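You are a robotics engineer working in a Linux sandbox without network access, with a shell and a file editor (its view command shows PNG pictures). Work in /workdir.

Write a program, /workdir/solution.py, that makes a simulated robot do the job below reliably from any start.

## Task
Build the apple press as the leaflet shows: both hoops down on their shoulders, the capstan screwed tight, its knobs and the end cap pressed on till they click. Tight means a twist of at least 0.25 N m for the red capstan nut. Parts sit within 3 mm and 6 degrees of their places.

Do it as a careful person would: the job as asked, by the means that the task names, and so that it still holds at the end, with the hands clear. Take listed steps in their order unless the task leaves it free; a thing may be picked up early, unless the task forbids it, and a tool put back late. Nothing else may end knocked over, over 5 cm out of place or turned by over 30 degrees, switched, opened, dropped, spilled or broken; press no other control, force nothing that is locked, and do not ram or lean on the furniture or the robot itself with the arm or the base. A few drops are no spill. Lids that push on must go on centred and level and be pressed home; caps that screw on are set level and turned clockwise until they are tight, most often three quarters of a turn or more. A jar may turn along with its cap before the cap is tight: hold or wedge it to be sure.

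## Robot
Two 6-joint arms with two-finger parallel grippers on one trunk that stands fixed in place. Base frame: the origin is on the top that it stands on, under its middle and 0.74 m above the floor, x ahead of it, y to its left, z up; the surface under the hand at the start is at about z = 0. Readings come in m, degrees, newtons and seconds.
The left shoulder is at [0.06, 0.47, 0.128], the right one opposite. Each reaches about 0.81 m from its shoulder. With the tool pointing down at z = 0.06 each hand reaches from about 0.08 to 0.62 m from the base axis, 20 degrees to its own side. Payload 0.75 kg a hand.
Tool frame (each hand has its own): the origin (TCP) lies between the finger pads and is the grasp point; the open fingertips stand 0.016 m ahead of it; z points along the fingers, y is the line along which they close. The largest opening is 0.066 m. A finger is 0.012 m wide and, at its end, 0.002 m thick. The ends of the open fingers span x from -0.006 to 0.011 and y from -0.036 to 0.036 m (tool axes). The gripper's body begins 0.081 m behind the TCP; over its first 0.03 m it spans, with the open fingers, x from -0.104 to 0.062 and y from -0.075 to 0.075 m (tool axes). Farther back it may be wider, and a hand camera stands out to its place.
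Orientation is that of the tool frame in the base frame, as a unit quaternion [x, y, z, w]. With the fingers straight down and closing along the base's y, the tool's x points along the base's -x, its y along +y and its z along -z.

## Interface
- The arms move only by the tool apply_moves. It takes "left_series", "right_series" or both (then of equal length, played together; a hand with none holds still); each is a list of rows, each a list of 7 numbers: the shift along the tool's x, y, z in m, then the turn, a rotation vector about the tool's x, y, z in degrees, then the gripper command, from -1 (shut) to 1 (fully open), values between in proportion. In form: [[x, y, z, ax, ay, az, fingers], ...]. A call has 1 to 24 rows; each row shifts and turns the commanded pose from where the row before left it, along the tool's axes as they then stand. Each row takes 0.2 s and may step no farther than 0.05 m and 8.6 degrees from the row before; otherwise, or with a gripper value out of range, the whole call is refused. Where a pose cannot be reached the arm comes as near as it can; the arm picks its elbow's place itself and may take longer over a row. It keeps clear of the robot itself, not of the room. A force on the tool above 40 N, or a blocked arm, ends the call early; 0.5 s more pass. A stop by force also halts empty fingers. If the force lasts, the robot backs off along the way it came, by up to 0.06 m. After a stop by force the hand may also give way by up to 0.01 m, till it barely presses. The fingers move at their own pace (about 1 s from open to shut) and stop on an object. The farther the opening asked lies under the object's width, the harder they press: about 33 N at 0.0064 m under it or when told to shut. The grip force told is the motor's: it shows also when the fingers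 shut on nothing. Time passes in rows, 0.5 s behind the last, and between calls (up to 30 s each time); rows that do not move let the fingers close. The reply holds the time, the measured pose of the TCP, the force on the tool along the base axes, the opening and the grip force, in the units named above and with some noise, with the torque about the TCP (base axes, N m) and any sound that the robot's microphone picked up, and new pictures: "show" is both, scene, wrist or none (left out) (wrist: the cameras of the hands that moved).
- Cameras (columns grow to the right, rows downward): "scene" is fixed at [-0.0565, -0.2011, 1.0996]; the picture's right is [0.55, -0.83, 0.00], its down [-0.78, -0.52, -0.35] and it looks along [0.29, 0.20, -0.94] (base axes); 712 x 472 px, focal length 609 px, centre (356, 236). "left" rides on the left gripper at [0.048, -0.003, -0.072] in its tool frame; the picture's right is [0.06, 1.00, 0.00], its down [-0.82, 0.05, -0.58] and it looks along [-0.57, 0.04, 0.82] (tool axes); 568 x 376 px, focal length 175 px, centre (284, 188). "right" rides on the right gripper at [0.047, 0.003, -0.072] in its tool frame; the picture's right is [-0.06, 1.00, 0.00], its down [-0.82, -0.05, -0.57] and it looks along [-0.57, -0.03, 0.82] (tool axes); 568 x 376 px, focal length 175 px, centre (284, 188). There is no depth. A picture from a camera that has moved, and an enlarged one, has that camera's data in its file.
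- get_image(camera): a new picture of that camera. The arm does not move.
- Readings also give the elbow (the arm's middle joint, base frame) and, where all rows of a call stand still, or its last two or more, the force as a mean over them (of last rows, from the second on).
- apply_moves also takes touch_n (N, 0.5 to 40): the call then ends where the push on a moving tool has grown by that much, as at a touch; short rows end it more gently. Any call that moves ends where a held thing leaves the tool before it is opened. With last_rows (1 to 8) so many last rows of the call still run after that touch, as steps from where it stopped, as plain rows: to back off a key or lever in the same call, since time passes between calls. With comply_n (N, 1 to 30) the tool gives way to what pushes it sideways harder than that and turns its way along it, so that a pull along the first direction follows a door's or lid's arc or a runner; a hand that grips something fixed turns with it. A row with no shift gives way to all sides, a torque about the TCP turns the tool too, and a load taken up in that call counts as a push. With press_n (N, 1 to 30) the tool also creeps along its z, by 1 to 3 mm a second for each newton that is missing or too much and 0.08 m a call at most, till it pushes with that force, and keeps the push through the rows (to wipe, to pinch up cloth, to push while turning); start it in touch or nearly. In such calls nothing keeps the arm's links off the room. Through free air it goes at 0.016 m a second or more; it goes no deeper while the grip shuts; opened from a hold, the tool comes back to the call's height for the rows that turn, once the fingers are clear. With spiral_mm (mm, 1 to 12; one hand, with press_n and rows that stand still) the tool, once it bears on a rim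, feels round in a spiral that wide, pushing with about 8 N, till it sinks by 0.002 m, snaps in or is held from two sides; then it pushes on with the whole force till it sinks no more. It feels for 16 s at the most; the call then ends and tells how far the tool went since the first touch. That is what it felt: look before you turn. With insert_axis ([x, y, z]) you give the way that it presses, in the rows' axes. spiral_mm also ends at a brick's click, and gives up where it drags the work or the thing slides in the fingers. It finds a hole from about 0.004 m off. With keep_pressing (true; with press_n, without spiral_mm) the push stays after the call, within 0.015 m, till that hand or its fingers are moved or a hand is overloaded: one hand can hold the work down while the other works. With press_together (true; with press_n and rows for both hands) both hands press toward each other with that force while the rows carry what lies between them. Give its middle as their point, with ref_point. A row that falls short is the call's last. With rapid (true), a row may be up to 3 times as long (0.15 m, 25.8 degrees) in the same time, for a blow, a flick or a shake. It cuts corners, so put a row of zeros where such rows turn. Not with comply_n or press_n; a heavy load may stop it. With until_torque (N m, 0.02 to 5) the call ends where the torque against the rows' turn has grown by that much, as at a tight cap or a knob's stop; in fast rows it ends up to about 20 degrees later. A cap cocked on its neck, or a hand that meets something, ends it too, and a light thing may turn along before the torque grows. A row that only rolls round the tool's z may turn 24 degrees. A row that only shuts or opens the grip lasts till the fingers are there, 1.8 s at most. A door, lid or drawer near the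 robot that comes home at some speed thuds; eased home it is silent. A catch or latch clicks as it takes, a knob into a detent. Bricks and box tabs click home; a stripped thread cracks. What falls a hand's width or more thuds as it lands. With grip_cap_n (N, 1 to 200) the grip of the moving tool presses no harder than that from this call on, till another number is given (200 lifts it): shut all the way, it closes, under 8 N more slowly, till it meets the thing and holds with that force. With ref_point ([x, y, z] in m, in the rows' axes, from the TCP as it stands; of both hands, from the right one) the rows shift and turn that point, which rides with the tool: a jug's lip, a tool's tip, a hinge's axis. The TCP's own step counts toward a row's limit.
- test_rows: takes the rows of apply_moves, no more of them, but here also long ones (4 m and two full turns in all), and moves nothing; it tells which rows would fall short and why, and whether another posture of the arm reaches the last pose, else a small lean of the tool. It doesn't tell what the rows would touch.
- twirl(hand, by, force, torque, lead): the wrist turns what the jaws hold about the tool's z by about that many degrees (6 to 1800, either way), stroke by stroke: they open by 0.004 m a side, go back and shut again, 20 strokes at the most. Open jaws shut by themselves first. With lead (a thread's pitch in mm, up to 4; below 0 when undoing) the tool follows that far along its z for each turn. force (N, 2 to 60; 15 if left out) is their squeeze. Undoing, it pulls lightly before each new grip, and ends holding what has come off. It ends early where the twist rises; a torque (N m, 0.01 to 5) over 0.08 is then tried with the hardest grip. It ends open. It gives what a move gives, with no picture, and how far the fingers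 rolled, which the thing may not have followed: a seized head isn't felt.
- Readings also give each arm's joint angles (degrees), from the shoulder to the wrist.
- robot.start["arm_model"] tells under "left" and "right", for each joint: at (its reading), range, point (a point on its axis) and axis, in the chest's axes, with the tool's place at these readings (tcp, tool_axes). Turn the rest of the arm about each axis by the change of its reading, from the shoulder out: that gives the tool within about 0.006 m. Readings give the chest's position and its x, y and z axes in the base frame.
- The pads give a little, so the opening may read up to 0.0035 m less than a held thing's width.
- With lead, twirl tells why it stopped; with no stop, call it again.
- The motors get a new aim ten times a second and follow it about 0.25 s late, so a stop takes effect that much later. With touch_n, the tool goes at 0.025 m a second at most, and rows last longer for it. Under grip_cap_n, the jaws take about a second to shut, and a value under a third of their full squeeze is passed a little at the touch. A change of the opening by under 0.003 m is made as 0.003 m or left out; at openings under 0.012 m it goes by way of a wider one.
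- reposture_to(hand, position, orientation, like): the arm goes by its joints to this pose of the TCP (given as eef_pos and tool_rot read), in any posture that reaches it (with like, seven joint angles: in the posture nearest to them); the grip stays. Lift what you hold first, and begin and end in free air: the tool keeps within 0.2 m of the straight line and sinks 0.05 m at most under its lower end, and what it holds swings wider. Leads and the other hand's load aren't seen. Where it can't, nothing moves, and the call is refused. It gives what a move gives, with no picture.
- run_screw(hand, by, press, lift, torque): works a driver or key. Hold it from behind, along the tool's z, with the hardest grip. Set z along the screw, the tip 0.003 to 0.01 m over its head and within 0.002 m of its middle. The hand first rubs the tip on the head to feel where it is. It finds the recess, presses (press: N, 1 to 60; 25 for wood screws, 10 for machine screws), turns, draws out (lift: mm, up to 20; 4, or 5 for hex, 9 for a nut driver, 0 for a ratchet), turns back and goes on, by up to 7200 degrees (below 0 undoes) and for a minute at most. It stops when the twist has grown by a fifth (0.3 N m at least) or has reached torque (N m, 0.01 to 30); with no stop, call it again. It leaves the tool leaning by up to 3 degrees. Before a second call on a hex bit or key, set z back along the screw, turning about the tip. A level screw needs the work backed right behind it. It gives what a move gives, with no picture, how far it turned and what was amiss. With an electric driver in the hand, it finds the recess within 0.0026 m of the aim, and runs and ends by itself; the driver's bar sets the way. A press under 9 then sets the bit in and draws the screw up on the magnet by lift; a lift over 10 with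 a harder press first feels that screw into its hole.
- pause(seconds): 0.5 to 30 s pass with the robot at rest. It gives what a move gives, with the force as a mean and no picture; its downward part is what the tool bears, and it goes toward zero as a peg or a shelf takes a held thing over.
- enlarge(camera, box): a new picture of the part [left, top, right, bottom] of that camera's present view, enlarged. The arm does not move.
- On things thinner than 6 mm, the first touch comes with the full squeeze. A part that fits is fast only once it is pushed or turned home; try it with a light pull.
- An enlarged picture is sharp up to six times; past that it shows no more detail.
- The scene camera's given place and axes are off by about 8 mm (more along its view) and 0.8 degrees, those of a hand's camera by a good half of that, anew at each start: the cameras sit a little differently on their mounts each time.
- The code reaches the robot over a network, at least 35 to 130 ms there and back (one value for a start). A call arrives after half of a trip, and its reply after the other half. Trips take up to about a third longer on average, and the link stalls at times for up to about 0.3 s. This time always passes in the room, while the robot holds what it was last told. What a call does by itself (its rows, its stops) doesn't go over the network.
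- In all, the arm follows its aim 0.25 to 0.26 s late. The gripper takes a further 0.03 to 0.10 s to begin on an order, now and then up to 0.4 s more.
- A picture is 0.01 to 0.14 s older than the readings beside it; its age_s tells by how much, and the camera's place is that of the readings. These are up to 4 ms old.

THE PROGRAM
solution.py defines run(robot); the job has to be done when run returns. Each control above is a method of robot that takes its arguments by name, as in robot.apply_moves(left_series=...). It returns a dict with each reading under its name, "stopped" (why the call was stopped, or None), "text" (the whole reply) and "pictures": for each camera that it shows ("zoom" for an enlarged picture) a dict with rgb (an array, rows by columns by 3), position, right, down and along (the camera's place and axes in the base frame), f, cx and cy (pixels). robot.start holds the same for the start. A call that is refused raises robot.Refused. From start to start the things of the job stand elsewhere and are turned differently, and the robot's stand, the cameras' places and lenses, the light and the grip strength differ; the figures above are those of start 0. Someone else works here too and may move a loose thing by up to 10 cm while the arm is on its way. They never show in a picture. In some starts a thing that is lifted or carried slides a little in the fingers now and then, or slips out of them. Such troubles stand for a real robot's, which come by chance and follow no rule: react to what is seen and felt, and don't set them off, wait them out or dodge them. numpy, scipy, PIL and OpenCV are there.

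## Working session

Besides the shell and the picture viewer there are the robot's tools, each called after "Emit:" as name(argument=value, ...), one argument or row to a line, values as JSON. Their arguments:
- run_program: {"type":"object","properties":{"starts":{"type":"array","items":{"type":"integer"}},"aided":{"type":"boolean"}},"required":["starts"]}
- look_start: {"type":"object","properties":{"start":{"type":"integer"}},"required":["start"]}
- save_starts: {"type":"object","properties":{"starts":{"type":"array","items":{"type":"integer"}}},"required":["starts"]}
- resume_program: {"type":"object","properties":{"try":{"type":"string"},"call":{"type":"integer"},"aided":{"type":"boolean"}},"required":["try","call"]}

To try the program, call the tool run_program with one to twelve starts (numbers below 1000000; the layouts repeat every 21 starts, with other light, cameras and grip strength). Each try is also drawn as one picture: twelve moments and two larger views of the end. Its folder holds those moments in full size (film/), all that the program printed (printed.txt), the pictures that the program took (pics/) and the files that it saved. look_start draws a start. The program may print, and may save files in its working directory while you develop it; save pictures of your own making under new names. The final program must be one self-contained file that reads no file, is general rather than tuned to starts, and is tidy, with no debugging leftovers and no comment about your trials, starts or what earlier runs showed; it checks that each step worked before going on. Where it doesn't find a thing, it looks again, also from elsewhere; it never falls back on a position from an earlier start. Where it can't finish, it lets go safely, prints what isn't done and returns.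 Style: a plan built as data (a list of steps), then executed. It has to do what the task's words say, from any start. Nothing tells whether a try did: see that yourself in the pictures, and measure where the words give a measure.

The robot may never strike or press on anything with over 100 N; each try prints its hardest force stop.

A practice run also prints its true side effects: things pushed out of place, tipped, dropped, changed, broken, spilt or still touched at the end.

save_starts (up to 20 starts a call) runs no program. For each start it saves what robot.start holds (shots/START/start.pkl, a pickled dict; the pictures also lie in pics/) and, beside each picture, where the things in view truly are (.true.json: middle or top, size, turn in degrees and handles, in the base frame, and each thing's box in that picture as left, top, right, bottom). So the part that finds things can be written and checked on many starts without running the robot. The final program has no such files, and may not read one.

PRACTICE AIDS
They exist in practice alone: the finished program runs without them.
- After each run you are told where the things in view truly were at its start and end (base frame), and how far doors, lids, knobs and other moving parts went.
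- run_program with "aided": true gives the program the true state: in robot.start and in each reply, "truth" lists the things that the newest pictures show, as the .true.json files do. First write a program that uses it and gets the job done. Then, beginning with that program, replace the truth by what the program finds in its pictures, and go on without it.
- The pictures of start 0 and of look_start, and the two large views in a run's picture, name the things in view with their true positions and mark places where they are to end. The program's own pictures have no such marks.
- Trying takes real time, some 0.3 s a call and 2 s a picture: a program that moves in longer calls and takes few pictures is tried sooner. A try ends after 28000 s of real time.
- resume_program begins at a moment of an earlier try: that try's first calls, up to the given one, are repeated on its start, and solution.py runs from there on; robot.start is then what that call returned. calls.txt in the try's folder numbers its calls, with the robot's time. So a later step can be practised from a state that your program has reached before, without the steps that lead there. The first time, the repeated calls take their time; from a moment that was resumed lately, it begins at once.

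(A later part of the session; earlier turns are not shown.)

```bash
cd /workdir && cat src/60_cell.py
```

```text
# ---------------------------------------------------------------- knowing where things are

PAN_VIEWS = ((0, 0.22, 0.24, 0), (35, 0.2, 0.2, 70), (35, 0.09, 0.25, 140), (0, 0.06, 0.24, -30), (-40, 0.1, 0.25, -140),
             (-35, 0.2, 0.21, -70), (0, 0.3, 0.19, 30), (10, 0.12, 0.3, 0))     # bearing, distance, height, spin
ERROR_SPREADS = np.r_[[0.05] * 6, [0.005] * 3, [0.008] * 3, [0.004] * 3, [0.015] * 12]
NUDGE_SPREADS = np.array([0.0025] * 3 + [0.007] * 3)
SEAT_SPREADS = [0.0012, 0.0012, 0.003, 0.04, 0.04, 0.1]
MARKS = (SILVER_HOOP, BLOCK, WASHER, CAPSTAN)
GRIP_SPREADS = np.array([0.002, 0.0006, 0.002, 0.02, 0.06, 0.02])


def facing(point, place, spin):
    """The tool's pose at a place from which the hand's camera sees the point just above the fingers."""
    way = unit(point - place)
    return shift(*place) @ turn(np.arctan2(way[1], way[0]) * Z) @ turn(np.arccos(way[2]) * Y) @ turn(spin * Z) @ turn(0.2 * Y)


def turned_to(picture, thing):
    """The camera's pose, turned so that the thing's silhouette covers most of its colour."""
    small = picture.shrunk(min(1, 600 / picture.size[0]))
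    image, corner = stamp(small, thing.kind.mesh, inv(small.pose) @ thing.pose)
    slack = np.full(2, int(0.12 * small.f))
    values = window(tints(small)[thing.kind.tint] - np.float32(0.4), corner - slack, image.shape[::-1] + 2 * slack)
    place = cv2.minMaxLoc(cv2.matchTemplate(values, image.astype(np.float32), cv2.TM_CCORR))[3]
    was = small.project(thing.middle)
    return picture.pose @ turn_onto(*(unit(np.r_[pixel - small.centre, small.f]) for pixel in (was + place - slack, was)))


def whitened(covariance, error):
    return np.linalg.solve(np.linalg.cholesky(covariance), error)


class Cell:
    """The robot, and what it knows of the things on its bench."""

    def __init__(self, robot):
        self.robot = robot
        self.arms = [Arm(robot, 'left'), Arm(robot, 'right')]
        self.bench = Thing(STAND, np.eye(4))
        self.fixed, self.built, self.loose = [self.bench], [], []
        self.pan = None
        self.askew = np.eye(4)      # from the scene camera's given pose to its true one
        self.gain = gain_for(Picture(robot.start['pictures']['scene']))

    def things(self):
        return self.fixed + [self.pan] * bool(self.pan) + self.built + self.loose

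    def missing(self, least=SURE):
        """The kinds of the parts whose places aren't known that surely, one entry for each part."""
        known = [thing.kind for thing in self.built + self.loose if thing.rating > least]
        known += [arm.load.kind for arm in self.arms if arm.load]
        return [kind for kind in LOOSE for _ in range(kind.count - known.count(kind))]

    def displace(self, thing, move):
        for moved in [thing] + self.built * (thing is self.pan):
            moved.pose = move @ moved.pose

    # moving

    def travel(self, arm, pose):
        """Takes a tool round all that is in its way to a pose, the other arm being parked first; with None, it parks."""
        other = self.arms[self.arms[0] is arm]
        if pose is not None:
            self.park(other)
        arm.nudge, arm.sighted = np.eye(4), None
        arm.anchor()
        middles, radii = arm_spheres(other, other.joints, other.opening, other.load)
        shell = middles[0, :, None] + radii[:, None, None] * unit(np.array(list(itertools.product((-1, 0, 1), repeat=3))))
        space, goal = Space(self.things(), [shell.reshape(-1, 3)]), PARKED if pose is None else arm.joints_for(pose)
        stopped = arm.follow(space.route(arm, goal, PARTS_TOP if self.pan else LEAFLET_TOP))
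        if stopped:
            raise Trouble(f'the {arm.side} arm was stopped on its way: {stopped}')

    def park(self, arm):
        if not arm.parked:
            self.travel(arm, None)

    # pictures

    def overhead(self):
        """The scene camera's view, put together from enlarged pictures."""
        whole = self.robot.get_image(camera='scene')['pictures']['scene']['rgb']
        high, wide = whole.shape[0] // 4, whole.shape[1] // 4
        tiles, rows = [], []
        for top in range(0, 4 * high, high):
            rows.append([])
            for left in range(0, 4 * wide, wide):
                tiles.append(self.robot.enlarge(camera='scene', box=[left, top, left + wide, top + high])['pictures']['zoom'])
                ratios = (whole[top:top + high, left:left + wide] + 1.0) / (cv2.resize(tiles[-1]['rgb'], (wide, high)) + 1.0)
                rows[-1].append(np.minimum(tiles[-1]['rgb'] * np.median(ratios, axis=(0, 1)), 255).astype(np.uint8))
        picture = Picture(dict(tiles[0], rgb=np.vstack([np.hstack(row) for row in rows])), self.gain)
        picture.pose = picture.told @ self.askew
        return picture

    def shoot(self, arm, points=None, margin=8):
        """A picture of the hand's camera, enlarged to these points or else to the view ahead of the fingers."""
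        lens = arm.lens
        if points is None:
            middle, half = lens.size * [0.5, 0], lens.size * 0.36
        else:
            pixels = np.clip(lens.pixels(carry(inv(arm.camera()), points)), 0, lens.size)
            middle = (pixels.min(0) + pixels.max(0)) / 2
            half = lens.size / 2 * np.clip(((np.ptp(pixels, axis=0) + 2 * margin) / lens.size).max(), 1 / 6, 1)
        middle = np.clip(middle, half, lens.size - half)
        reply = self.robot.enlarge(camera=arm.side, box=np.r_[middle - half, middle + half].tolist())
        picture = Picture(reply['pictures']['zoom'], arm.gain)
        picture.pose, picture.doubt = arm.camera(), 0.003
        hand = inv(picture.pose) @ arm.tool()
        picture.covers = [(finger_mesh(arm.opening + 0.002 * bool(arm.load)), hand)]
        if arm.load:
            picture.covers.append((arm.load.kind.mesh, hand @ arm.load.pose))
        return picture

    def blockers(self, picture, middle, but=None):
        back = inv(picture.pose)
        return [(thing.kind.mesh, back @ thing.pose) for thing in self.things() if thing is not but
                and thing.kind is not STAND and np.linalg.norm(thing.middle - middle) < 0.12 + thing.kind.mesh.radius]

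    def sight(self, arm, picture, thing, slack=0.006, but=None):
        """Corrects the arm's pose and the thing's place by a picture of the hand's camera; gives the match's score.

        The upper parts of the press count as marks of the pan, of which they hide much.
        """
        tool, middle = arm.tool(), thing.middle
        marks = [thing] + [part for part in self.built if thing is self.pan and part is not but and part.kind in MARKS]
        targets = [(picture, mark.kind.mesh, picture.covers + self.blockers(picture, middle, mark)) for mark in marks]

        def moves(x):
            return tool @ twist(x[:6]) @ inv(tool), about(middle, flat(*x[6:]))

        def poses_of(x):
            nudge, move = moves(x)
            return [inv(nudge @ picture.pose) @ move @ mark.pose for mark in marks]

        score, best = 0.0, None
        since = 1 if arm.sighted is None else min(1, 0.2 + np.abs(arm.joints - arm.sighted).max() / (25 * DEG))
        for wide in (slack, 0.012, 0.025):
            if score < CLEAR:
                prior = [*since * NUDGE_SPREADS, wide / 2, wide / 2, 5 * wide if thing.kind.turns < 24 else 1e-4]
                found = fit(targets, poses_of, prior, narrowing(max(picture.span(wide, marks[-1].points), 6)))
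                if max(found.score, found.scores[0]) > max(score + 0.04, DOUBTFUL):
                    score, best = max(found.score, found.scores[0]), found
        if best:
            nudge, move = moves(best.x)
            arm.nudge, arm.sighted, picture.pose = nudge @ arm.nudge, arm.joints, nudge @ picture.pose
            self.displace(thing, move)
        return score

    def examine(self, arm, thing, guesses=()):
        """A built part as the hand's camera shows it: close to its pose or, if that fits clearly better, to a guess."""
        guesses = [np.eye(4), *guesses]
        points = [carry(thing.pose @ guess, thing.kind.mesh.points) for guess in guesses]
        picture = self.shoot(arm, np.vstack([self.pan.points, *points]), 4)
        self.sight(arm, picture, self.pan, 0.004, thing)
        back, reaches = inv(picture.pose), narrowing(picture.span(0.006, thing.points))
        blockers, seen = picture.covers + self.blockers(picture, thing.middle, thing), []
        for guess in guesses:
            found = fit([(picture, thing.kind.mesh, blockers)], lambda x: [back @ thing.pose @ guess @ twist(x)],
                        SEAT_SPREADS, reaches)
            seen.append(Thing(thing.kind, thing.pose @ guess @ twist(found.x), found.score))
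            seen[-1].rating *= min(1, tinted(picture, seen[-1], blockers) / 0.05)
        return max(seen, key=lambda option: option.rating + 0.06 * (option is seen[0]))

    def gauge(self, arm, picture, slacks=(1.0, 3.0)):
        """Measures how the part lies in the hand; a wider slack counts only if it fits clearly better. Gives the score."""
        load, (fingers, hand) = arm.load, picture.covers[0]
        middle = carry(arm.tool() @ load.pose, load.kind.mesh.middle)
        scale, found = picture.f / np.linalg.norm(middle - picture.pose[:3, 3]), None
        for slack in slacks:
            wider = fit([(picture, load.kind.mesh, [(fingers, hand)] + self.blockers(picture, middle))],
                        lambda x: [hand @ about(PAD, twist(x)) @ load.pose], slack * GRIP_SPREADS,
                        np.geomspace(max(slack * 0.005 * scale, 3), 3, 3))
            if found is None or wider.score > found.score + 0.09:
                found = wider
        if found.score > DOUBTFUL:
            load.pose = about(PAD, twist(found.x)) @ load.pose
            picture.covers[1] = load.kind.mesh, hand @ load.pose
        return found.score

    # the start

    def find_fixed(self, picture):
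        search = Search(picture, self.things())
        for kind, least in ((LEAFLET, 0.17), (PAN, DOUBTFUL), (RACK, DOUBTFUL)):
            if not any(thing.kind is kind for thing in self.things()):
                for thing in search.find([kind], least)[:1]:
                    if kind is PAN:
                        self.pan = thing
                    else:
                        self.fixed.append(thing)

    def find_fingers(self, arm):
        """Where the camera sits on the hand, as the fingertips show it."""
        starts = [np.r_[place, 0, 0, 0] for place in itertools.product((0, -0.006, 0.006), repeat=3)]
        for margin, least in ((12, 0.72), (25, 0.65), (45, 0.55)):
            targets = []
            for opening in (0.03, WIDEST):
                arm.grip(opening)
                arm.send([arm.aim] * 2)
                tips = carry(arm.tool(), [[0, 0.04, 0.018], [0, -0.04, 0.018], [-0.01, 0, -0.01]])
                targets.append((self.shoot(arm, tips, margin), finger_mesh(arm.opening, False), []))
            found = max((fit(targets, lambda x: [inv(twist(x) @ arm.mount)] * 2, ERROR_SPREADS[6:12], (60, 30, 12, 5), start)
                         for start in starts), key=lambda option: np.dot(option.scores, option.counts))
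            if found.score > least:
                arm.errors[6:12] = found.x
                return found
        raise Trouble(f'the {arm.side} fingers do not show in their camera')

    def view_pan(self, arm):
        """Looks at the pan from many postures; gives the joints, the pan's pose to the camera and its covariance."""
        views, middle = [], self.pan.pose[:3, 3]
        toward, space = unit((middle - arm.shoulder) * [1, 1, 0]), Space(self.things(), floor=PARTS_TOP)
        for bearing, distance, height, spin in PAN_VIEWS:
            place = middle - distance * carry(turn(arm.sign * bearing * DEG * Z), toward) + height * Z
            pose = facing(middle + 0.04 * Z, place, arm.sign * spin * DEG)
            joints = arm.joints_for(pose)
            if arm.allows(joints, 3 * DEG) and space.gaps(arm, joints, WIDEST)[0] > 0.025:
                self.travel(arm, pose)
                picture = self.shoot(arm, self.pan.points, 22)
                seen = inv(turned_to(picture, self.pan)) @ self.pan.pose
                found = fit([(picture, PAN.mesh, picture.covers)], lambda x: [seen @ twist(x)],
                            [0.01] * 3 + [0.05] * 3, (24, 12, 6, 3))
                if found.score > SURE:
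                    covariance = found.covariance + np.diag([0.2 * MM] * 3 + [0.08 * DEG] * 3) ** 2
                    views.append((arm.joints, seen @ twist(found.x), covariance))
        return views

    def calibrate(self):
        """Finds the arms' errors and the pan's place together; tells whether the views agree."""
        mounts = [self.find_fingers(arm) for arm in self.arms]
        views = [self.view_pan(arm) for arm in self.arms]
        self.park(self.arms[1])

        def residuals(x):
            back, parts = inv(self.pan.pose @ flat(*x[-3:])), []
            for arm, errors, mount, seen in zip(self.arms, x[:-3].reshape(2, -1), mounts, views):
                cameras = arm.camera(np.array([view[0] for view in seen]), errors)
                parts += [whitened(covariance, six_of(back @ camera @ pose))
                          for camera, (_, pose, covariance) in zip(cameras, seen)]
                parts += [whitened(mount.covariance, errors[6:12] - mount.x), errors / ERROR_SPREADS]
            return np.concatenate([*parts, x[-3:] / [0.02, 0.02, 0.1]])

        if min(map(len, views)) < 4:
            return False
        guess = np.r_[self.arms[0].errors, self.arms[1].errors, 0, 0, 0]
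        result = least_squares(residuals, guess, loss='soft_l1', x_scale=0.01, max_nfev=40)
        if np.percentile(np.abs(result.fun), 90) > 4:
            return False
        self.pan.pose = self.pan.pose @ flat(*result.x[-3:])
        for arm, errors in zip(self.arms, result.x[:-3].reshape(2, -1)):
            arm.errors = errors
        return True

    def begin(self):
        """Clears the view, finds the pan and calibrates arms and cameras on it."""
        for arm in self.arms:
            self.park(arm)
        for _ in range(3):
            self.pan, self.fixed = None, self.fixed[:1]
            self.find_fixed(self.overhead())
            if self.pan and self.calibrate():
                break
        else:
            raise Trouble('the pan was not found')
        picture = self.overhead()
        start = turned_to(picture, self.pan)
        found = fit([(picture, PAN.mesh, [])], lambda x: [inv(about(self.pan.middle, twist(x)) @ start) @ self.pan.pose],
                    [0.008] * 3 + [0.014] * 3, (16, 8, 4))
        picture.pose = about(self.pan.middle, twist(found.x)) @ start
        self.askew, self.fixed = inv(picture.told) @ picture.pose, self.fixed[:1]
        self.find_fixed(picture)
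        self.review(picture)
        self.take_stock(picture)

    def follow_pan(self, picture):
        """Takes over the pan's place from the scene camera's picture, if it has been moved."""
        was, middle = self.pan.pose, self.pan.middle
        pixel = picture.pixels(carry(inv(turned_to(picture, self.pan)), middle))
        self.displace(self.pan, shift(*picture.on_plane(pixel, middle[2]) - middle))
        middle = self.pan.middle
        found = fit([(picture, PAN.mesh, self.blockers(picture, middle, self.pan))],
                    lambda x: [inv(picture.pose) @ about(middle, flat(*x)) @ self.pan.pose], [0.005, 0.005, 0.2], (40, 16, 8, 4))
        self.displace(self.pan, about(middle, flat(*found.x)))
        if found.score < DOUBTFUL or np.abs(self.pan.points - carry(was, PAN.mesh.points)).max() < 0.004:
            self.displace(self.pan, was @ inv(self.pan.pose))

    # the loose parts

    def review(self, picture, reach=np.inf):
        """Brings the loose things within reach of the camera up to date with a picture, and adds those that were missing."""
        def distance(thing):
            return np.linalg.norm(thing.middle - picture.pose[:3, 3])

        search, close = Search(picture, [thing for thing in self.things() if thing not in self.loose]), reach < np.inf
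        for thing in sorted(self.loose, key=distance):
            share = search.shows(thing)
            if distance(thing) < reach and share > 0.5:
                seen = search.confirm(thing)
                if seen.rating > DOUBTFUL:
                    thing.pose, thing.rating = seen.pose, max(seen.rating, thing.rating) + 0.08 * close
                elif share > 0.8 and (close or search.shows(thing, 'bench') > 0.5):
                    self.loose.remove(thing)
                    continue
                elif share > 0.8:
                    thing.rating = min(thing.rating, SURE)
            search.accept(thing)
        self.loose += search.find(self.missing())
        for kind in LOOSE:
            rivals = sorted((thing for thing in self.loose if thing.kind is kind), key=lambda thing: -thing.rating)
            used = [thing.kind for thing in self.built + [arm.load for arm in self.arms if arm.load]].count(kind)
            for thing in rivals[kind.count - used:]:
                self.loose.remove(thing)

    def look_at(self, point):
        """Turns the camera of the nearer free hand that can do it to a place; gives its arm, if there is one."""
        space = Space(self.things(), floor=PARTS_TOP)
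        for arm in sorted(self.arms, key=lambda arm: np.linalg.norm(arm.shoulder - point)):
            toward = unit((point - arm.shoulder) * [1, 1, 0])
            for back, height in ((0.02, 0.19), (0.08, 0.19), (0.15, 0.2), (0.05, 0.25), (-0.05, 0.22), (0.22, 0.22)):
                pose = facing(point, point - back * toward + height * Z, 0) @ turn(0.15 * Y)
                if not arm.load and strain(arm, pose) < np.inf and space.gaps(arm, arm.joints_for(pose), WIDEST)[0] > 0.025:
                    arm.fingers = WIDEST
                    self.travel(arm, pose)
                    return arm
        return None

    def inspect(self, point):
        arm = self.look_at(point)
        if arm:
            self.review(self.shoot(arm), 0.4)

    def survey(self):
        """Finds the pan and the loose parts anew from above; gives the picture."""
        for arm in self.arms:
            self.park(arm)
        picture = self.overhead()
        self.follow_pan(picture)
        self.review(picture)
        return picture

    def take_stock(self, picture):
        """Lets the hands look for the parts that were hidden or unclear in this picture from above."""
        spots = np.array([(x, y, 0) for x in np.arange(0.04, 0.6, 0.17) for y in np.arange(-0.42, 0.45, 0.21)])
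        for thing in [thing for thing in self.loose if thing.rating <= SURE]:
            if thing in self.loose and thing.rating <= SURE:
                self.inspect(thing.middle * [1, 1, 0])
        racks = [thing.pose[:3, 3] for thing in self.fixed if thing.kind is RACK and STAVE in self.missing(0)]
        bench = cv2.blur(cv2.dilate(tints(picture.shrunk(0.1))['bench'].astype(np.float32), disc(4)), (25, 25))
        pixels = picture.project(spots)
        clear = picture.sample(bench, 0.1 * pixels[None])[0] * picture.inside(pixels, 100)
        for point in racks + list(spots[np.argsort(clear - 0.3 * (spots[:, 1] > 0) + 0.3 * spots[:, 0])]):
            if self.missing(0):
                self.inspect(point)
```

```bash
cd /workdir && cat src/25_parts.py src/40_find.py
```

```text
# ---------------------------------------------------------------- the parts (sizes in mm)

FLOOR, SOLE, RIM, SPINDLE_TOP, BASKET = 24.3, 26.0, 42.8, 172.0, 46.0


def pan_mesh():
    solids = [lathe('red', [(88, 19), (91.7, 21.7), (91.7, 38.8), (87.6, 38.8), (87.6, FLOOR), (69.8, FLOOR), (69.8, RIM),
                            (66.2, RIM), (66.2, FLOOR), (5.5, FLOOR), (5.5, 69)], sides=40),
              lathe('steel', [(5.9, 69), (5.9, 164), (4.8, SPINDLE_TOP)], sides=16),
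              lathe('red', [(6.7, 88), (6.7, 112)], pose=shift(z=27) @ turn(-90 * DEG * Y), sides=16)]
    for k in range(8):
        solids.append(box('red', (42.5, 45.3), (-17.3, 17.3), (FLOOR, RIM), turn(k * 45 * DEG * Z)))
        solids.append(prism('red', [(43.6, 0), (64.4, -8.6), (64.4, 8.6)], FLOOR, 41.9, turn((k + 0.5) * 45 * DEG * Z)))
    return Mesh(*solids)


def stave_mesh():
    """Its origin is the foot of the flat face, and x points out of the basket."""
    def ring(radius, z, half=16.05, face=0.0):
        back = [(np.sqrt(radius ** 2 - y ** 2) - BASKET, y, z) for y in np.linspace(-half, half, 5)]
        return [(face, half, z), (face, -half, z), *back]

    steps = [(65.05, 0), (65.05, 31), (61.05, 31.1), (61.05, 72.8), (57.05, 73.8), (57.05, 91), (53.05, 97.1, 14.55, 1.45)]
    return Mesh(([ring(*step) for step in steps], False, 'oak'))


def capstan_mesh():
    arm = [(52.2 + 8.4 * np.cos(a), 8.4 * np.sin(a)) for a in np.linspace(-90, 90, 7) * DEG] + [(10, 8.4), (10, -8.4)]
    solids = [tube('red', 6.5, 15.5, 0, 20, 24)]
    for side in (np.eye(4), turn(np.pi * Z)):
        solids.append(prism('red', arm, 7.2, 15.9, side))
        solids.append(lathe('steel', [(3.95, 15.9), (3.95, 30.3), (2.5, 32)], pose=side @ shift(52.1), sides=12))
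    return Mesh(*solids)


def finger_mesh(opening, whole=True):
    """Both fingers in the tool's frame: their wedges and, if whole, the loops that hide part of the view."""
    solids = []
    for side in (1, -1):
        rings = []
        for back in (0, 70):
            low, high, z = -1.9 - 0.343 * back, 8.4 + 0.195 * back, 14.7 - back
            inner = opening / MM / 2 - 0.15 + 0.092 * back
            outer = inner + 0.5 + 0.356 * back
            rings.append([(low, side * inner, z), (high, side * inner, z), (high, side * outer, z), (low, side * outer, z)])
        solids.append((rings, False, 'black'))
        if whole:
            solids.append(box('black', (10, 33), side * (opening / MM / 2 + np.array([3, 30])), (-62, -41)))
    return Mesh(*solids)


def stand_mesh():
    """The robot's fixed parts: the pole in the middle and the feet of both arms."""
    solids = [lathe('steel', [(56, 0), (56, 25), (34, 35), (34, 80)], sides=12),
              lathe('steel', [(27, 0), (32, 680)], pose=shift(3, 0, 60) @ turn(-17.3 * DEG * Y), sides=8)]
    for side in (1, -1):
        solids.append(lathe('black', [(110, 0), (110, 15), (72, 20), (72, 170)], pose=shift(60, 470 * side), sides=16))
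        solids.append(box('black', (-125, 0), (side * 410, side * 530), (0, 65)))
    return Mesh(*solids)


def guard_mesh():
    """The room round those parts that the robot won't let a hand into."""
    solids = [lathe('steel', [(63, 0), (63, 51), (42, 52), (42, 89)], sides=16),
              lathe('steel', [(37, 0), (37, 680)], pose=shift(-5, 0, 60) @ turn(-16 * DEG * Y), sides=12)]
    for side in (1, -1):
        solids.append(lathe('black', [(112, 0), (112, 100), (72, 101), (72, 170)], pose=shift(60, 470 * side), sides=24))
        solids.append(box('black', (-125, 0), (side * 400, side * 540), (0, 75)))
    return Mesh(*solids)


def rack_mesh(lit=False):
    """The rack that the staves came in, or only those faces of it that lie in the light."""
    solids = [box('beech', (-12, 12), (-103, 103), (7, 8)) if lit else box('beech', (-58, 58), (-105, 105), (0, 8))]
    low = 19.9 if lit else 8
    for side in (1, -1):
        solids += [box('beech', side * np.array(xs), (-105, 105), (low, 21.7)) for xs in ((17.2, 24.8), (47.3, 54.9))]
        solids += [box('beech', (side * 24.8, side * 47.3), (y - 4.9, y + 4.9), (low, 20)) for y in range(-100, 101, 50)]
    return Mesh(*solids)


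PAD = np.array([3.3, 0, 11]) * MM       # where the fingertips bear, in the tool's frame
LEANS = np.arange(-60, 61, 10) * DEG
ACROSS = np.r_[-130:-49:10, 50:131:10] * DEG        # leans for a part that lies on its side


@dataclass
class Grasp:
    pose: np.ndarray        # of the tool in the part's frame
    width: float
    penalty: float = 0.0


def grasps(point, width, spins=(0,), leans=LEANS, penalty=0.0, blind=0.0):
    """Grasps at a point (mm). At spin 0 the fingers close along y; the tool leans about that line.

    Upright grasps are best, and those are worst at which the fingers hide the part from the hand's camera.
    Those at which the part hides the spindle cost blind more.
    """
    return [Grasp(shift(*np.multiply(point, MM)) @ turn(spin * DEG * Z) @ turn((np.pi - lean) * Y) @ shift(*-PAD), width * MM,
                  penalty + 0.7 * lean ** 2 + 1.2 * np.exp(-(lean / DEG / 20 + 1.5) ** 2) + blind * (lean < 15 * DEG))
            for spin in spins for lean in leans]


def endwise(point, width, leans=(0,)):
    """Grasps at which the fingers close along the z of a part that lies on its side; the leans are in degrees."""
    return [Grasp(shift(*np.multiply(point, MM)) @ turn(side * 90 * DEG * X) @ turn(lean * DEG * Y) @ shift(*-PAD),
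                  width * MM, 2.0)
            for side in (1, -1) for lean in leans]


def resting(mesh, tip):
    """The mesh's pose on a top after it has tipped about x and y by these angles, with its middle over the origin."""
    pose = turn(tip[1] * DEG * Y) @ turn(tip[0] * DEG * X)
    middle = carry(pose, mesh.middle)
    return shift(-middle[0], -middle[1], -carry(pose, mesh.points)[:, 2].min()) @ pose


@dataclass(eq=False)
class Kind:
    name: str
    mesh: Mesh
    tint: str
    count: int = 1
    turns: int = 24         # how many turns about its axis leave it the same; 24 stands for round
    trim: str = ''          # the tint of its smaller pieces
    grasps: list = field(default_factory=list)
    tips: tuple = ()        # the turns by which it can lie on its side
    low_grasps: list = field(default_factory=list)      # more grasps for it then

    def __post_init__(self):
        self.rests = [np.eye(4)] + [resting(self.mesh, tip) for tip in self.tips]
        self.height = self.mesh.points[:, 2].max()
        self.skin = self.mesh.skin(2.5 * MM if self.mesh.radius < 0.2 else 8 * MM)
        self.twins = np.array([turn(2 * np.pi * k / self.turns * Z) for k in range(self.turns)])


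STAND = Kind('stand', stand_mesh(), 'black', turns=1)
STAND.skin = guard_mesh().skin(8 * MM)
PAN = Kind('pan', pan_mesh(), 'red', turns=1)
LEAFLET = Kind('leaflet', Mesh(box('paper', (0, 298), (-210, 210), (0, 1), turn(-59 * DEG * Y))), 'pale', turns=1)
RACK = Kind('rack', rack_mesh(), 'wood', turns=2)
DRAIN = Kind('drain plate', Mesh(lathe('steel', [(7.4, 0), (40.8, 0), (40.8, 3), (12.8, 3), (12.8, 18), (7.4, 18)], True)),
             'pale', grasps=grasps((0, 0, 12.5), 25.6, blind=0.8))
STAVE = Kind('stave', stave_mesh(), 'wood', 8, 1, tips=((90, 0), (-90, 0), (0, -90), (0, 83.6)),
             grasps=grasps((5.5, 0, 83), 11, (90, -90)) + grasps((4.5, 0, 83), 32.1, (0, 180), penalty=1.5),
             low_grasps=grasps((7.5, 0, 60), 15, (90, -90), ACROSS) + grasps((9, 0, 60), 32.1, (0, 180), ACROSS)
             + grasps((5, 0, 60), 32.1, (0, 180), ACROSS))
BLACK_HOOP = Kind('black hoop', Mesh(tube('black', 62, 65, 0, 18, 48)), 'black', grasps=grasps((0, 63.5, 13), 3, (0, 180)))
SILVER_HOOP = Kind('silver hoop', Mesh(tube('steel', 58, 60.7, 0, 13, 48)), 'pale', grasps=grasps((0, 59.3, 8.5), 2.7, (0, 180)))
PRESS_PLATE = Kind('press plate', Mesh(tube('ply', 7, 40.4, 0, 16), tube('red', 7, 17.8, 16, 28)), 'wood',
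                   trim='red', grasps=grasps((0, 0, 24), 35.6, blind=0.8))
BLOCK = Kind('block', Mesh(tube('beech', 6.9, 24, 0, 28)), 'wood', 2, tips=((0, 90),),
             grasps=grasps((0, 0, 20), 48), low_grasps=grasps((0, 0, 15), 48, leans=ACROSS) + endwise((0, 0, 14), 28))
WASHER = Kind('washer', Mesh(tube('brass', 7.2, 16.6, 0, 9)), 'brass', grasps=grasps((0, 0, 6.5), 33.2))
CAPSTAN = Kind('capstan', capstan_mesh(), 'red', turns=2, trim='pale', tips=((90, 0), (90, 7), (90, -7), (137, 0)),
               grasps=grasps((0, 0, 13), 31), low_grasps=endwise((32, 0, 11.5), 8.7, (-30, -15, 0, 15, 165, 180, 195, 210))
               + grasps((0, 0, -1.2), 31, (90, -90), ACROSS[np.abs(ACROSS) > 85 * DEG], penalty=1.0))
KNOB = Kind('knob', Mesh(lathe('walnut', [(4, 14), (4, 0), (10.3, 0), (10.3, 16.8), (11.76, 26.2), (8.8, 32.6), (3.6, 33.9)],
                               sides=24)), 'wood', 2, tips=((0, 86.8),),
            grasps=grasps((0, 0, 12), 20.6), low_grasps=grasps((0, 0, 12), 20.6, leans=ACROSS) + endwise((0, 0, 17), 33.9))
CAP = Kind('end cap', Mesh(lathe('black', [(10.5, 0), (10.5, 12.6), (10.1, 13.8), (9, 14.8), (7.4, 15.5), (5.5, 15.8)])), 'black',
           tips=((0, 90),), grasps=grasps((0, 0, 8.5), 21),
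           low_grasps=grasps((0, 0, 7), 21, leans=ACROSS) + endwise((0, 0, 7.9), 15.8))
LOOSE = [PRESS_PLATE, CAPSTAN, BLACK_HOOP, SILVER_HOOP, DRAIN, BLOCK, WASHER, STAVE, KNOB, CAP]


@dataclass(eq=False)
class Thing:
    kind: Kind
    pose: np.ndarray
    rating: float = 1.0     # how well it matched the last picture that showed it

    @property
    def middle(self):
        return carry(self.pose, self.kind.mesh.middle)

    @property
    def points(self):
        return carry(self.pose, self.kind.mesh.points)

    @property
    def upright(self):
        return self.pose[2, 2] > 0.9


# ---------------------------------------------------------------- finding things in a picture

BENCH = np.array([[-0.09, -0.55], [0.74, 0.57]])
RACK_TOPS = rack_mesh(lit=True)
DOUBTFUL, SURE, CLEAR = 0.36, 0.48, 0.58     # ratings of a match


def over_bench(picture):
    ground = picture.on_plane(np.dstack(np.meshgrid(*map(np.arange, picture.size))))[..., :2]
    return ((ground > BENCH[0]) & (ground < BENCH[1])).all(-1)


def gain_for(picture):
    """How much a dark camera's pictures have to be brightened for the bench to look as usual."""
    return max(1.0, 150 / np.percentile(picture.smooth[over_bench(picture), 1] + 1, 70))


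def tints(picture):
    """Which pixels have the colour of the bench and of each sort of part; the bench gives the white balance."""
    logs = np.log(picture.smooth + 4)
    warm, blue, light = logs[..., 0] - logs[..., 1], logs[..., 2] - logs[..., 1], logs[..., 1]
    bench = over_bench(picture) & (np.hypot(warm + 0.06, blue + 0.14) < 0.17) & (warm + blue < -0.06) & (light > 4.1)
    usual = [np.median(v[bench]) for v in (warm, blue, light)] if bench.mean() > 0.02 else (-0.05, -0.14, 5.1)
    warm, blue, light = warm - usual[0], blue - usual[1], light - usual[2]
    strength, hue = np.hypot(warm, blue), np.arctan2(blue, warm) / DEG
    red = (warm > 0.35) & ((hue > -10) | (warm > 0.9))
    glare = picture.smooth[..., 0] > 243
    return {'bench': (strength < 0.07) & (light > -0.3) & ~glare, 'red': red,
            'wood': (strength > 0.11) & (hue > -58) & (hue < -10) & ~red | glare & (blue < -0.03) & (blue > -0.35),
            'brass': (strength > 0.25) & (hue < -56) & (hue > -110) | glare & (blue < 0.04),
            'black': (light < -0.6) & (strength < 0.3),
            'pale': (warm + blue > 0.08) & (strength < 0.3) & (hue > -10) & (light > -0.6) | glare & (blue > 0)}


def tinted(picture, thing, blockers):
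    """What share of a thing's bare surface has its tint in the picture."""
    pose, kind = inv(picture.pose) @ thing.pose, thing.kind
    spots = carry(pose, kind.skin[::max(1, len(kind.skin) // 900)])
    spots = spots[picture.inside(picture.pixels(spots)) & (spots[:, 2] > 0.005)]
    depths = depths_behind(spots / spots[:, 2:], fronts(picture, [(kind.mesh, pose), *blockers])[0]).min(1)
    columns, rows = np.round(picture.pixels(spots[depths > spots[:, 2] - 0.7 * MM])).astype(int).T
    return tints(picture)[kind.tint][rows, columns].sum() / (len(rows) + 1)


def stamp(picture, mesh, pose):
    """A mesh's silhouette and the pixel of its upper left corner."""
    points, front, _ = facets(picture, mesh, pose)
    pixels = np.clip(picture.pixels(points), -picture.size, 2 * picture.size)
    corner = np.floor(pixels.min(0)).astype(int)
    image = np.zeros((np.ceil(pixels.max(0)).astype(int) - corner + 1)[::-1], np.uint8)
    for triangle in ((pixels - corner) * 16).astype(np.int32)[mesh.faces[front]]:
        cv2.fillConvexPoly(image, triangle, 1, shift=4)
    return image, corner


def window(image, corner, size):
    """A cut from an image, with zeros where it reaches over the edge."""
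    return cv2.warpAffine(image, np.c_[np.eye(2), -np.asarray(corner)], tuple(map(int, size)), flags=cv2.INTER_NEAREST)


def silhouette(picture, mesh, pose):
    image, corner = stamp(picture, mesh, pose)
    return window(image, -corner, picture.size) > 0


def disc(radius):
    return cv2.getStructuringElement(cv2.MORPH_ELLIPSE, (2 * int(radius) + 1,) * 2)


class Search:
    """Explains a picture's coloured patches, the largest first, by things that rest on the bench or the rack."""

    def __init__(self, picture, known):
        distance = np.linalg.norm(picture.on_plane(picture.size / 2) - picture.pose[:3, 3])
        self.picture = picture.shrunk(min(1, 1800 * distance / picture.f))
        self.small = picture.shrunk(min(1, 800 * distance / picture.f))
        self.fine = self.small.f / distance * MM        # pixels to a millimetre
        self.back = inv(picture.pose)
        self.tints = tints(self.small)
        robot = cv2.morphologyEx(self.tints['black'].astype(np.uint8), cv2.MORPH_OPEN, disc(18 * self.fine))
        self.open = over_bench(self.small) & (cv2.dilate(robot, disc(3 * self.fine)) == 0)
        self.known = []
        for mesh, pose in picture.covers:
            self.strike(mesh, pose, 2)
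        for thing in known:
            self.accept(thing, 4)

    def strike(self, mesh, pose, margin):
        if carry(pose, mesh.middle)[2] > 0.02:
            self.open &= cv2.dilate(silhouette(self.small, mesh, pose).astype(np.uint8), disc(margin * self.fine + 0.5)) == 0

    def accept(self, thing, margin=2):
        self.known.append(thing)
        before = self.open.copy()
        self.strike(thing.kind.mesh, self.back @ thing.pose, margin)
        if thing.kind is RACK:
            self.reopen(before & silhouette(self.small, RACK_TOPS, self.back @ thing.pose))

    def reopen(self, tops):
        """Lets the rack's bright tops count as bench, so that a darker stave shows against them."""
        tops = cv2.erode(tops.astype(np.uint8), disc(1.5 * self.fine)) > 0
        if tops.sum() > 20:
            light = self.small.smooth[..., 1]
            bright = tops & (light > 0.68 * np.percentile(light[tops], 70))
            self.tints = {name: mask | bright if name == 'bench' else mask & ~bright for name, mask in self.tints.items()}
            self.open |= tops

    def values(self, kind):
        """What each pixel says for a thing of this kind that would cover it."""
        own = self.tints[kind.tint] | self.tints[kind.trim or kind.tint]
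        other = 0.0 if kind in (LEAFLET, SILVER_HOOP) else 0.25
        return (self.open * np.where(own, 1, np.where(self.tints['bench'], -1, -other))).astype(np.float32)

    def supported(self, kind, pose):
        """The pose, raised onto the rack if it lies over that."""
        middle = carry(pose, kind.mesh.middle)
        for rack in (thing for thing in self.known if thing.kind is RACK):
            if (np.abs(carry(inv(rack.pose), middle)[:2]) < [0.058, 0.105]).all():
                lying = kind.mesh.radius > 0.03 and (kind is not STAVE or pose[2, 2] < 0.5)
                return shift(z=(21.7 if lying else 8) * MM - carry(pose, kind.mesh.points)[:, 2].min()) @ pose
        return pose

    def slide(self, kind, pose, values, slack):
        """Shifts a pose along the bench to where its silhouette gains most."""
        image, corner = stamp(self.small, kind.mesh, self.back @ pose)
        size = np.array(image.shape[::-1])
        slack = np.ceil(slack * size).astype(int)
        gains = cv2.matchTemplate(window(values, corner - slack, size + 2 * slack), image.astype(np.float32), cv2.TM_CCORR)
        _, gain, _, place = cv2.minMaxLoc(gains)
        middle = carry(pose, kind.mesh.middle)
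        return gain, shift(*(self.small.on_plane(self.small.project(middle) + place - slack, middle[2]) - middle)) @ pose

    def proposals(self, kind, seed):
        """The poses near a pixel that fit the colours best, a few for each way that the kind can rest."""
        values, found = self.values(kind), []
        for rest in kind.rests:
            upright, middle = rest[2, 2] > 0.9, carry(rest, kind.mesh.middle)
            spot = self.small.on_plane(seed, middle[2])
            yaws = np.arange(0, 360 / kind.turns if upright else 360, 15 if kind.mesh.radius > 0.055 else 30) * DEG
            tried = [self.slide(kind, flat(*spot[:2], yaw) @ shift(*-middle[:2]) @ rest, values, 0.55)
                     for yaw in yaws if kind is not LEAFLET or np.cos(yaw) > 0.9]
            found += sorted(tried, key=lambda pair: -pair[0])[:6 if upright else 3]
        return [self.slide(kind, self.supported(kind, pose), values, 0.1) for _, pose in found]

    def judge(self, kind, pose):
        """Fits the edges; gives how well edges and colours agree, how many pixels speak for it, and the pose."""
        middle = carry(pose, kind.mesh.middle)
        near = [(thing.kind.mesh, self.back @ thing.pose) for thing in self.known if np.linalg.norm(thing.middle - middle) < 0.16]

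        ray, doubt = unit(middle - self.picture.pose[:3, 3]), self.picture.doubt

        def seen(x):
            return self.back @ about(middle, twist(np.r_[x[3] * ray, x[4:], 0]) @ flat(*x[:3])) @ pose

        reach = self.picture.span(0.003 + 0.06 * kind.mesh.radius, carry(pose, kind.mesh.points))
        found = fit([(self.picture, kind.mesh, self.picture.covers + near)], lambda x: [seen(x)],
                    [0.006, 0.006, 0.3, doubt, 5 * doubt, 5 * doubt], narrowing(max(reach, 6), 4))
        image, corner = stamp(self.small, kind.mesh, seen(found.x))
        values = window(self.values(kind), corner, image.shape[::-1])[image > 0]
        share = values.sum() / (np.count_nonzero(values) + 0.25 * np.sum(values == 0) + 1)
        return found.score * np.clip(share + 0.3, 0, 1), values.sum(), about(middle, flat(*found.x[:3])) @ pose

    def clashes(self, kind, pose):
        points = carry(pose, kind.skin[::4])
        return any(np.mean(cKDTree(carry(other.pose, other.kind.skin)).query(points, distance_upper_bound=0.003)[0] < 1) > 0.25
                   for other in self.known if other.kind is not RACK and np.linalg.norm(other.middle - points[0]) < 0.15)

    def shows(self, thing, tint=None):
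        """What share of a thing lies in the part of the picture that isn't explained yet (and has this tint)."""
        if carry(self.back, thing.middle)[2] < 0.05 or not self.small.inside(self.small.project(thing.middle)):
            return 0.0
        image, corner = stamp(self.small, thing.kind.mesh, self.back @ thing.pose)
        return window((self.open & self.tints.get(tint, True)).astype(np.uint8), corner, image.shape[::-1])[image > 0].mean()

    def confirm(self, thing):
        """The thing as the picture shows it close to where it was."""
        near = self.slide(thing.kind, thing.pose, self.values(thing.kind), 0.008 / thing.kind.mesh.radius)[1]
        rating, _, pose = max((self.judge(thing.kind, pose) for pose in (thing.pose, near)), key=lambda option: option[0])
        return Thing(thing.kind, pose, rating)

    def find(self, wanted, least=DOUBTFUL):
        """The things in view that aren't known yet; wanted lists their kinds, one entry for each."""
        found, wanted = [], list(wanted)
        for tint in dict.fromkeys(kind.tint for kind in wanted):
            fresh = np.ones_like(self.open)
            for _ in range(60):
                kinds = dict.fromkeys(kind for kind in wanted if kind.tint == tint)
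                patches = (self.tints[tint] & self.open & fresh).astype(np.float32)
                density = cv2.GaussianBlur(patches, (0, 0), 4 * self.fine) * patches
                _, peak, _, seed = cv2.minMaxLoc(density + 0.1 * cv2.blur(density, (int(60 * self.fine),) * 2) * patches)
                if peak < 0.15 or not kinds:
                    break
                options = [(gain, kind, pose) for kind in kinds for gain, pose in self.proposals(kind, seed)]
                rated = []
                for gain, kind, pose in sorted(options, key=lambda option: -option[0]):
                    if gain > 0.7 * max((option[1] for option in rated if option[0] > SURE), default=0):
                        rating, gain, pose = self.judge(kind, pose)
                        rated += [(rating, gain, pose, kind)] * int(rating > least and not self.clashes(kind, pose))
                radius = 12 * self.fine + cv2.distanceTransform(patches.astype(np.uint8), cv2.DIST_L2, 3)[seed[::-1]]
                if rated:
                    rating, _, pose, kind = max(rated, key=lambda option: option[0] * max(option[1], 0) ** 0.5)
                    found.append(Thing(kind, pose, rating))
                    self.accept(found[-1])
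                    radius = 6 * self.fine
                    if rating > least + SURE - DOUBTFUL:
                        wanted.remove(kind)
                fresh &= cv2.circle(np.zeros(fresh.shape, np.uint8), seed, int(radius), 1, -1) == 0
        return sorted(found, key=lambda thing: -thing.rating)
```

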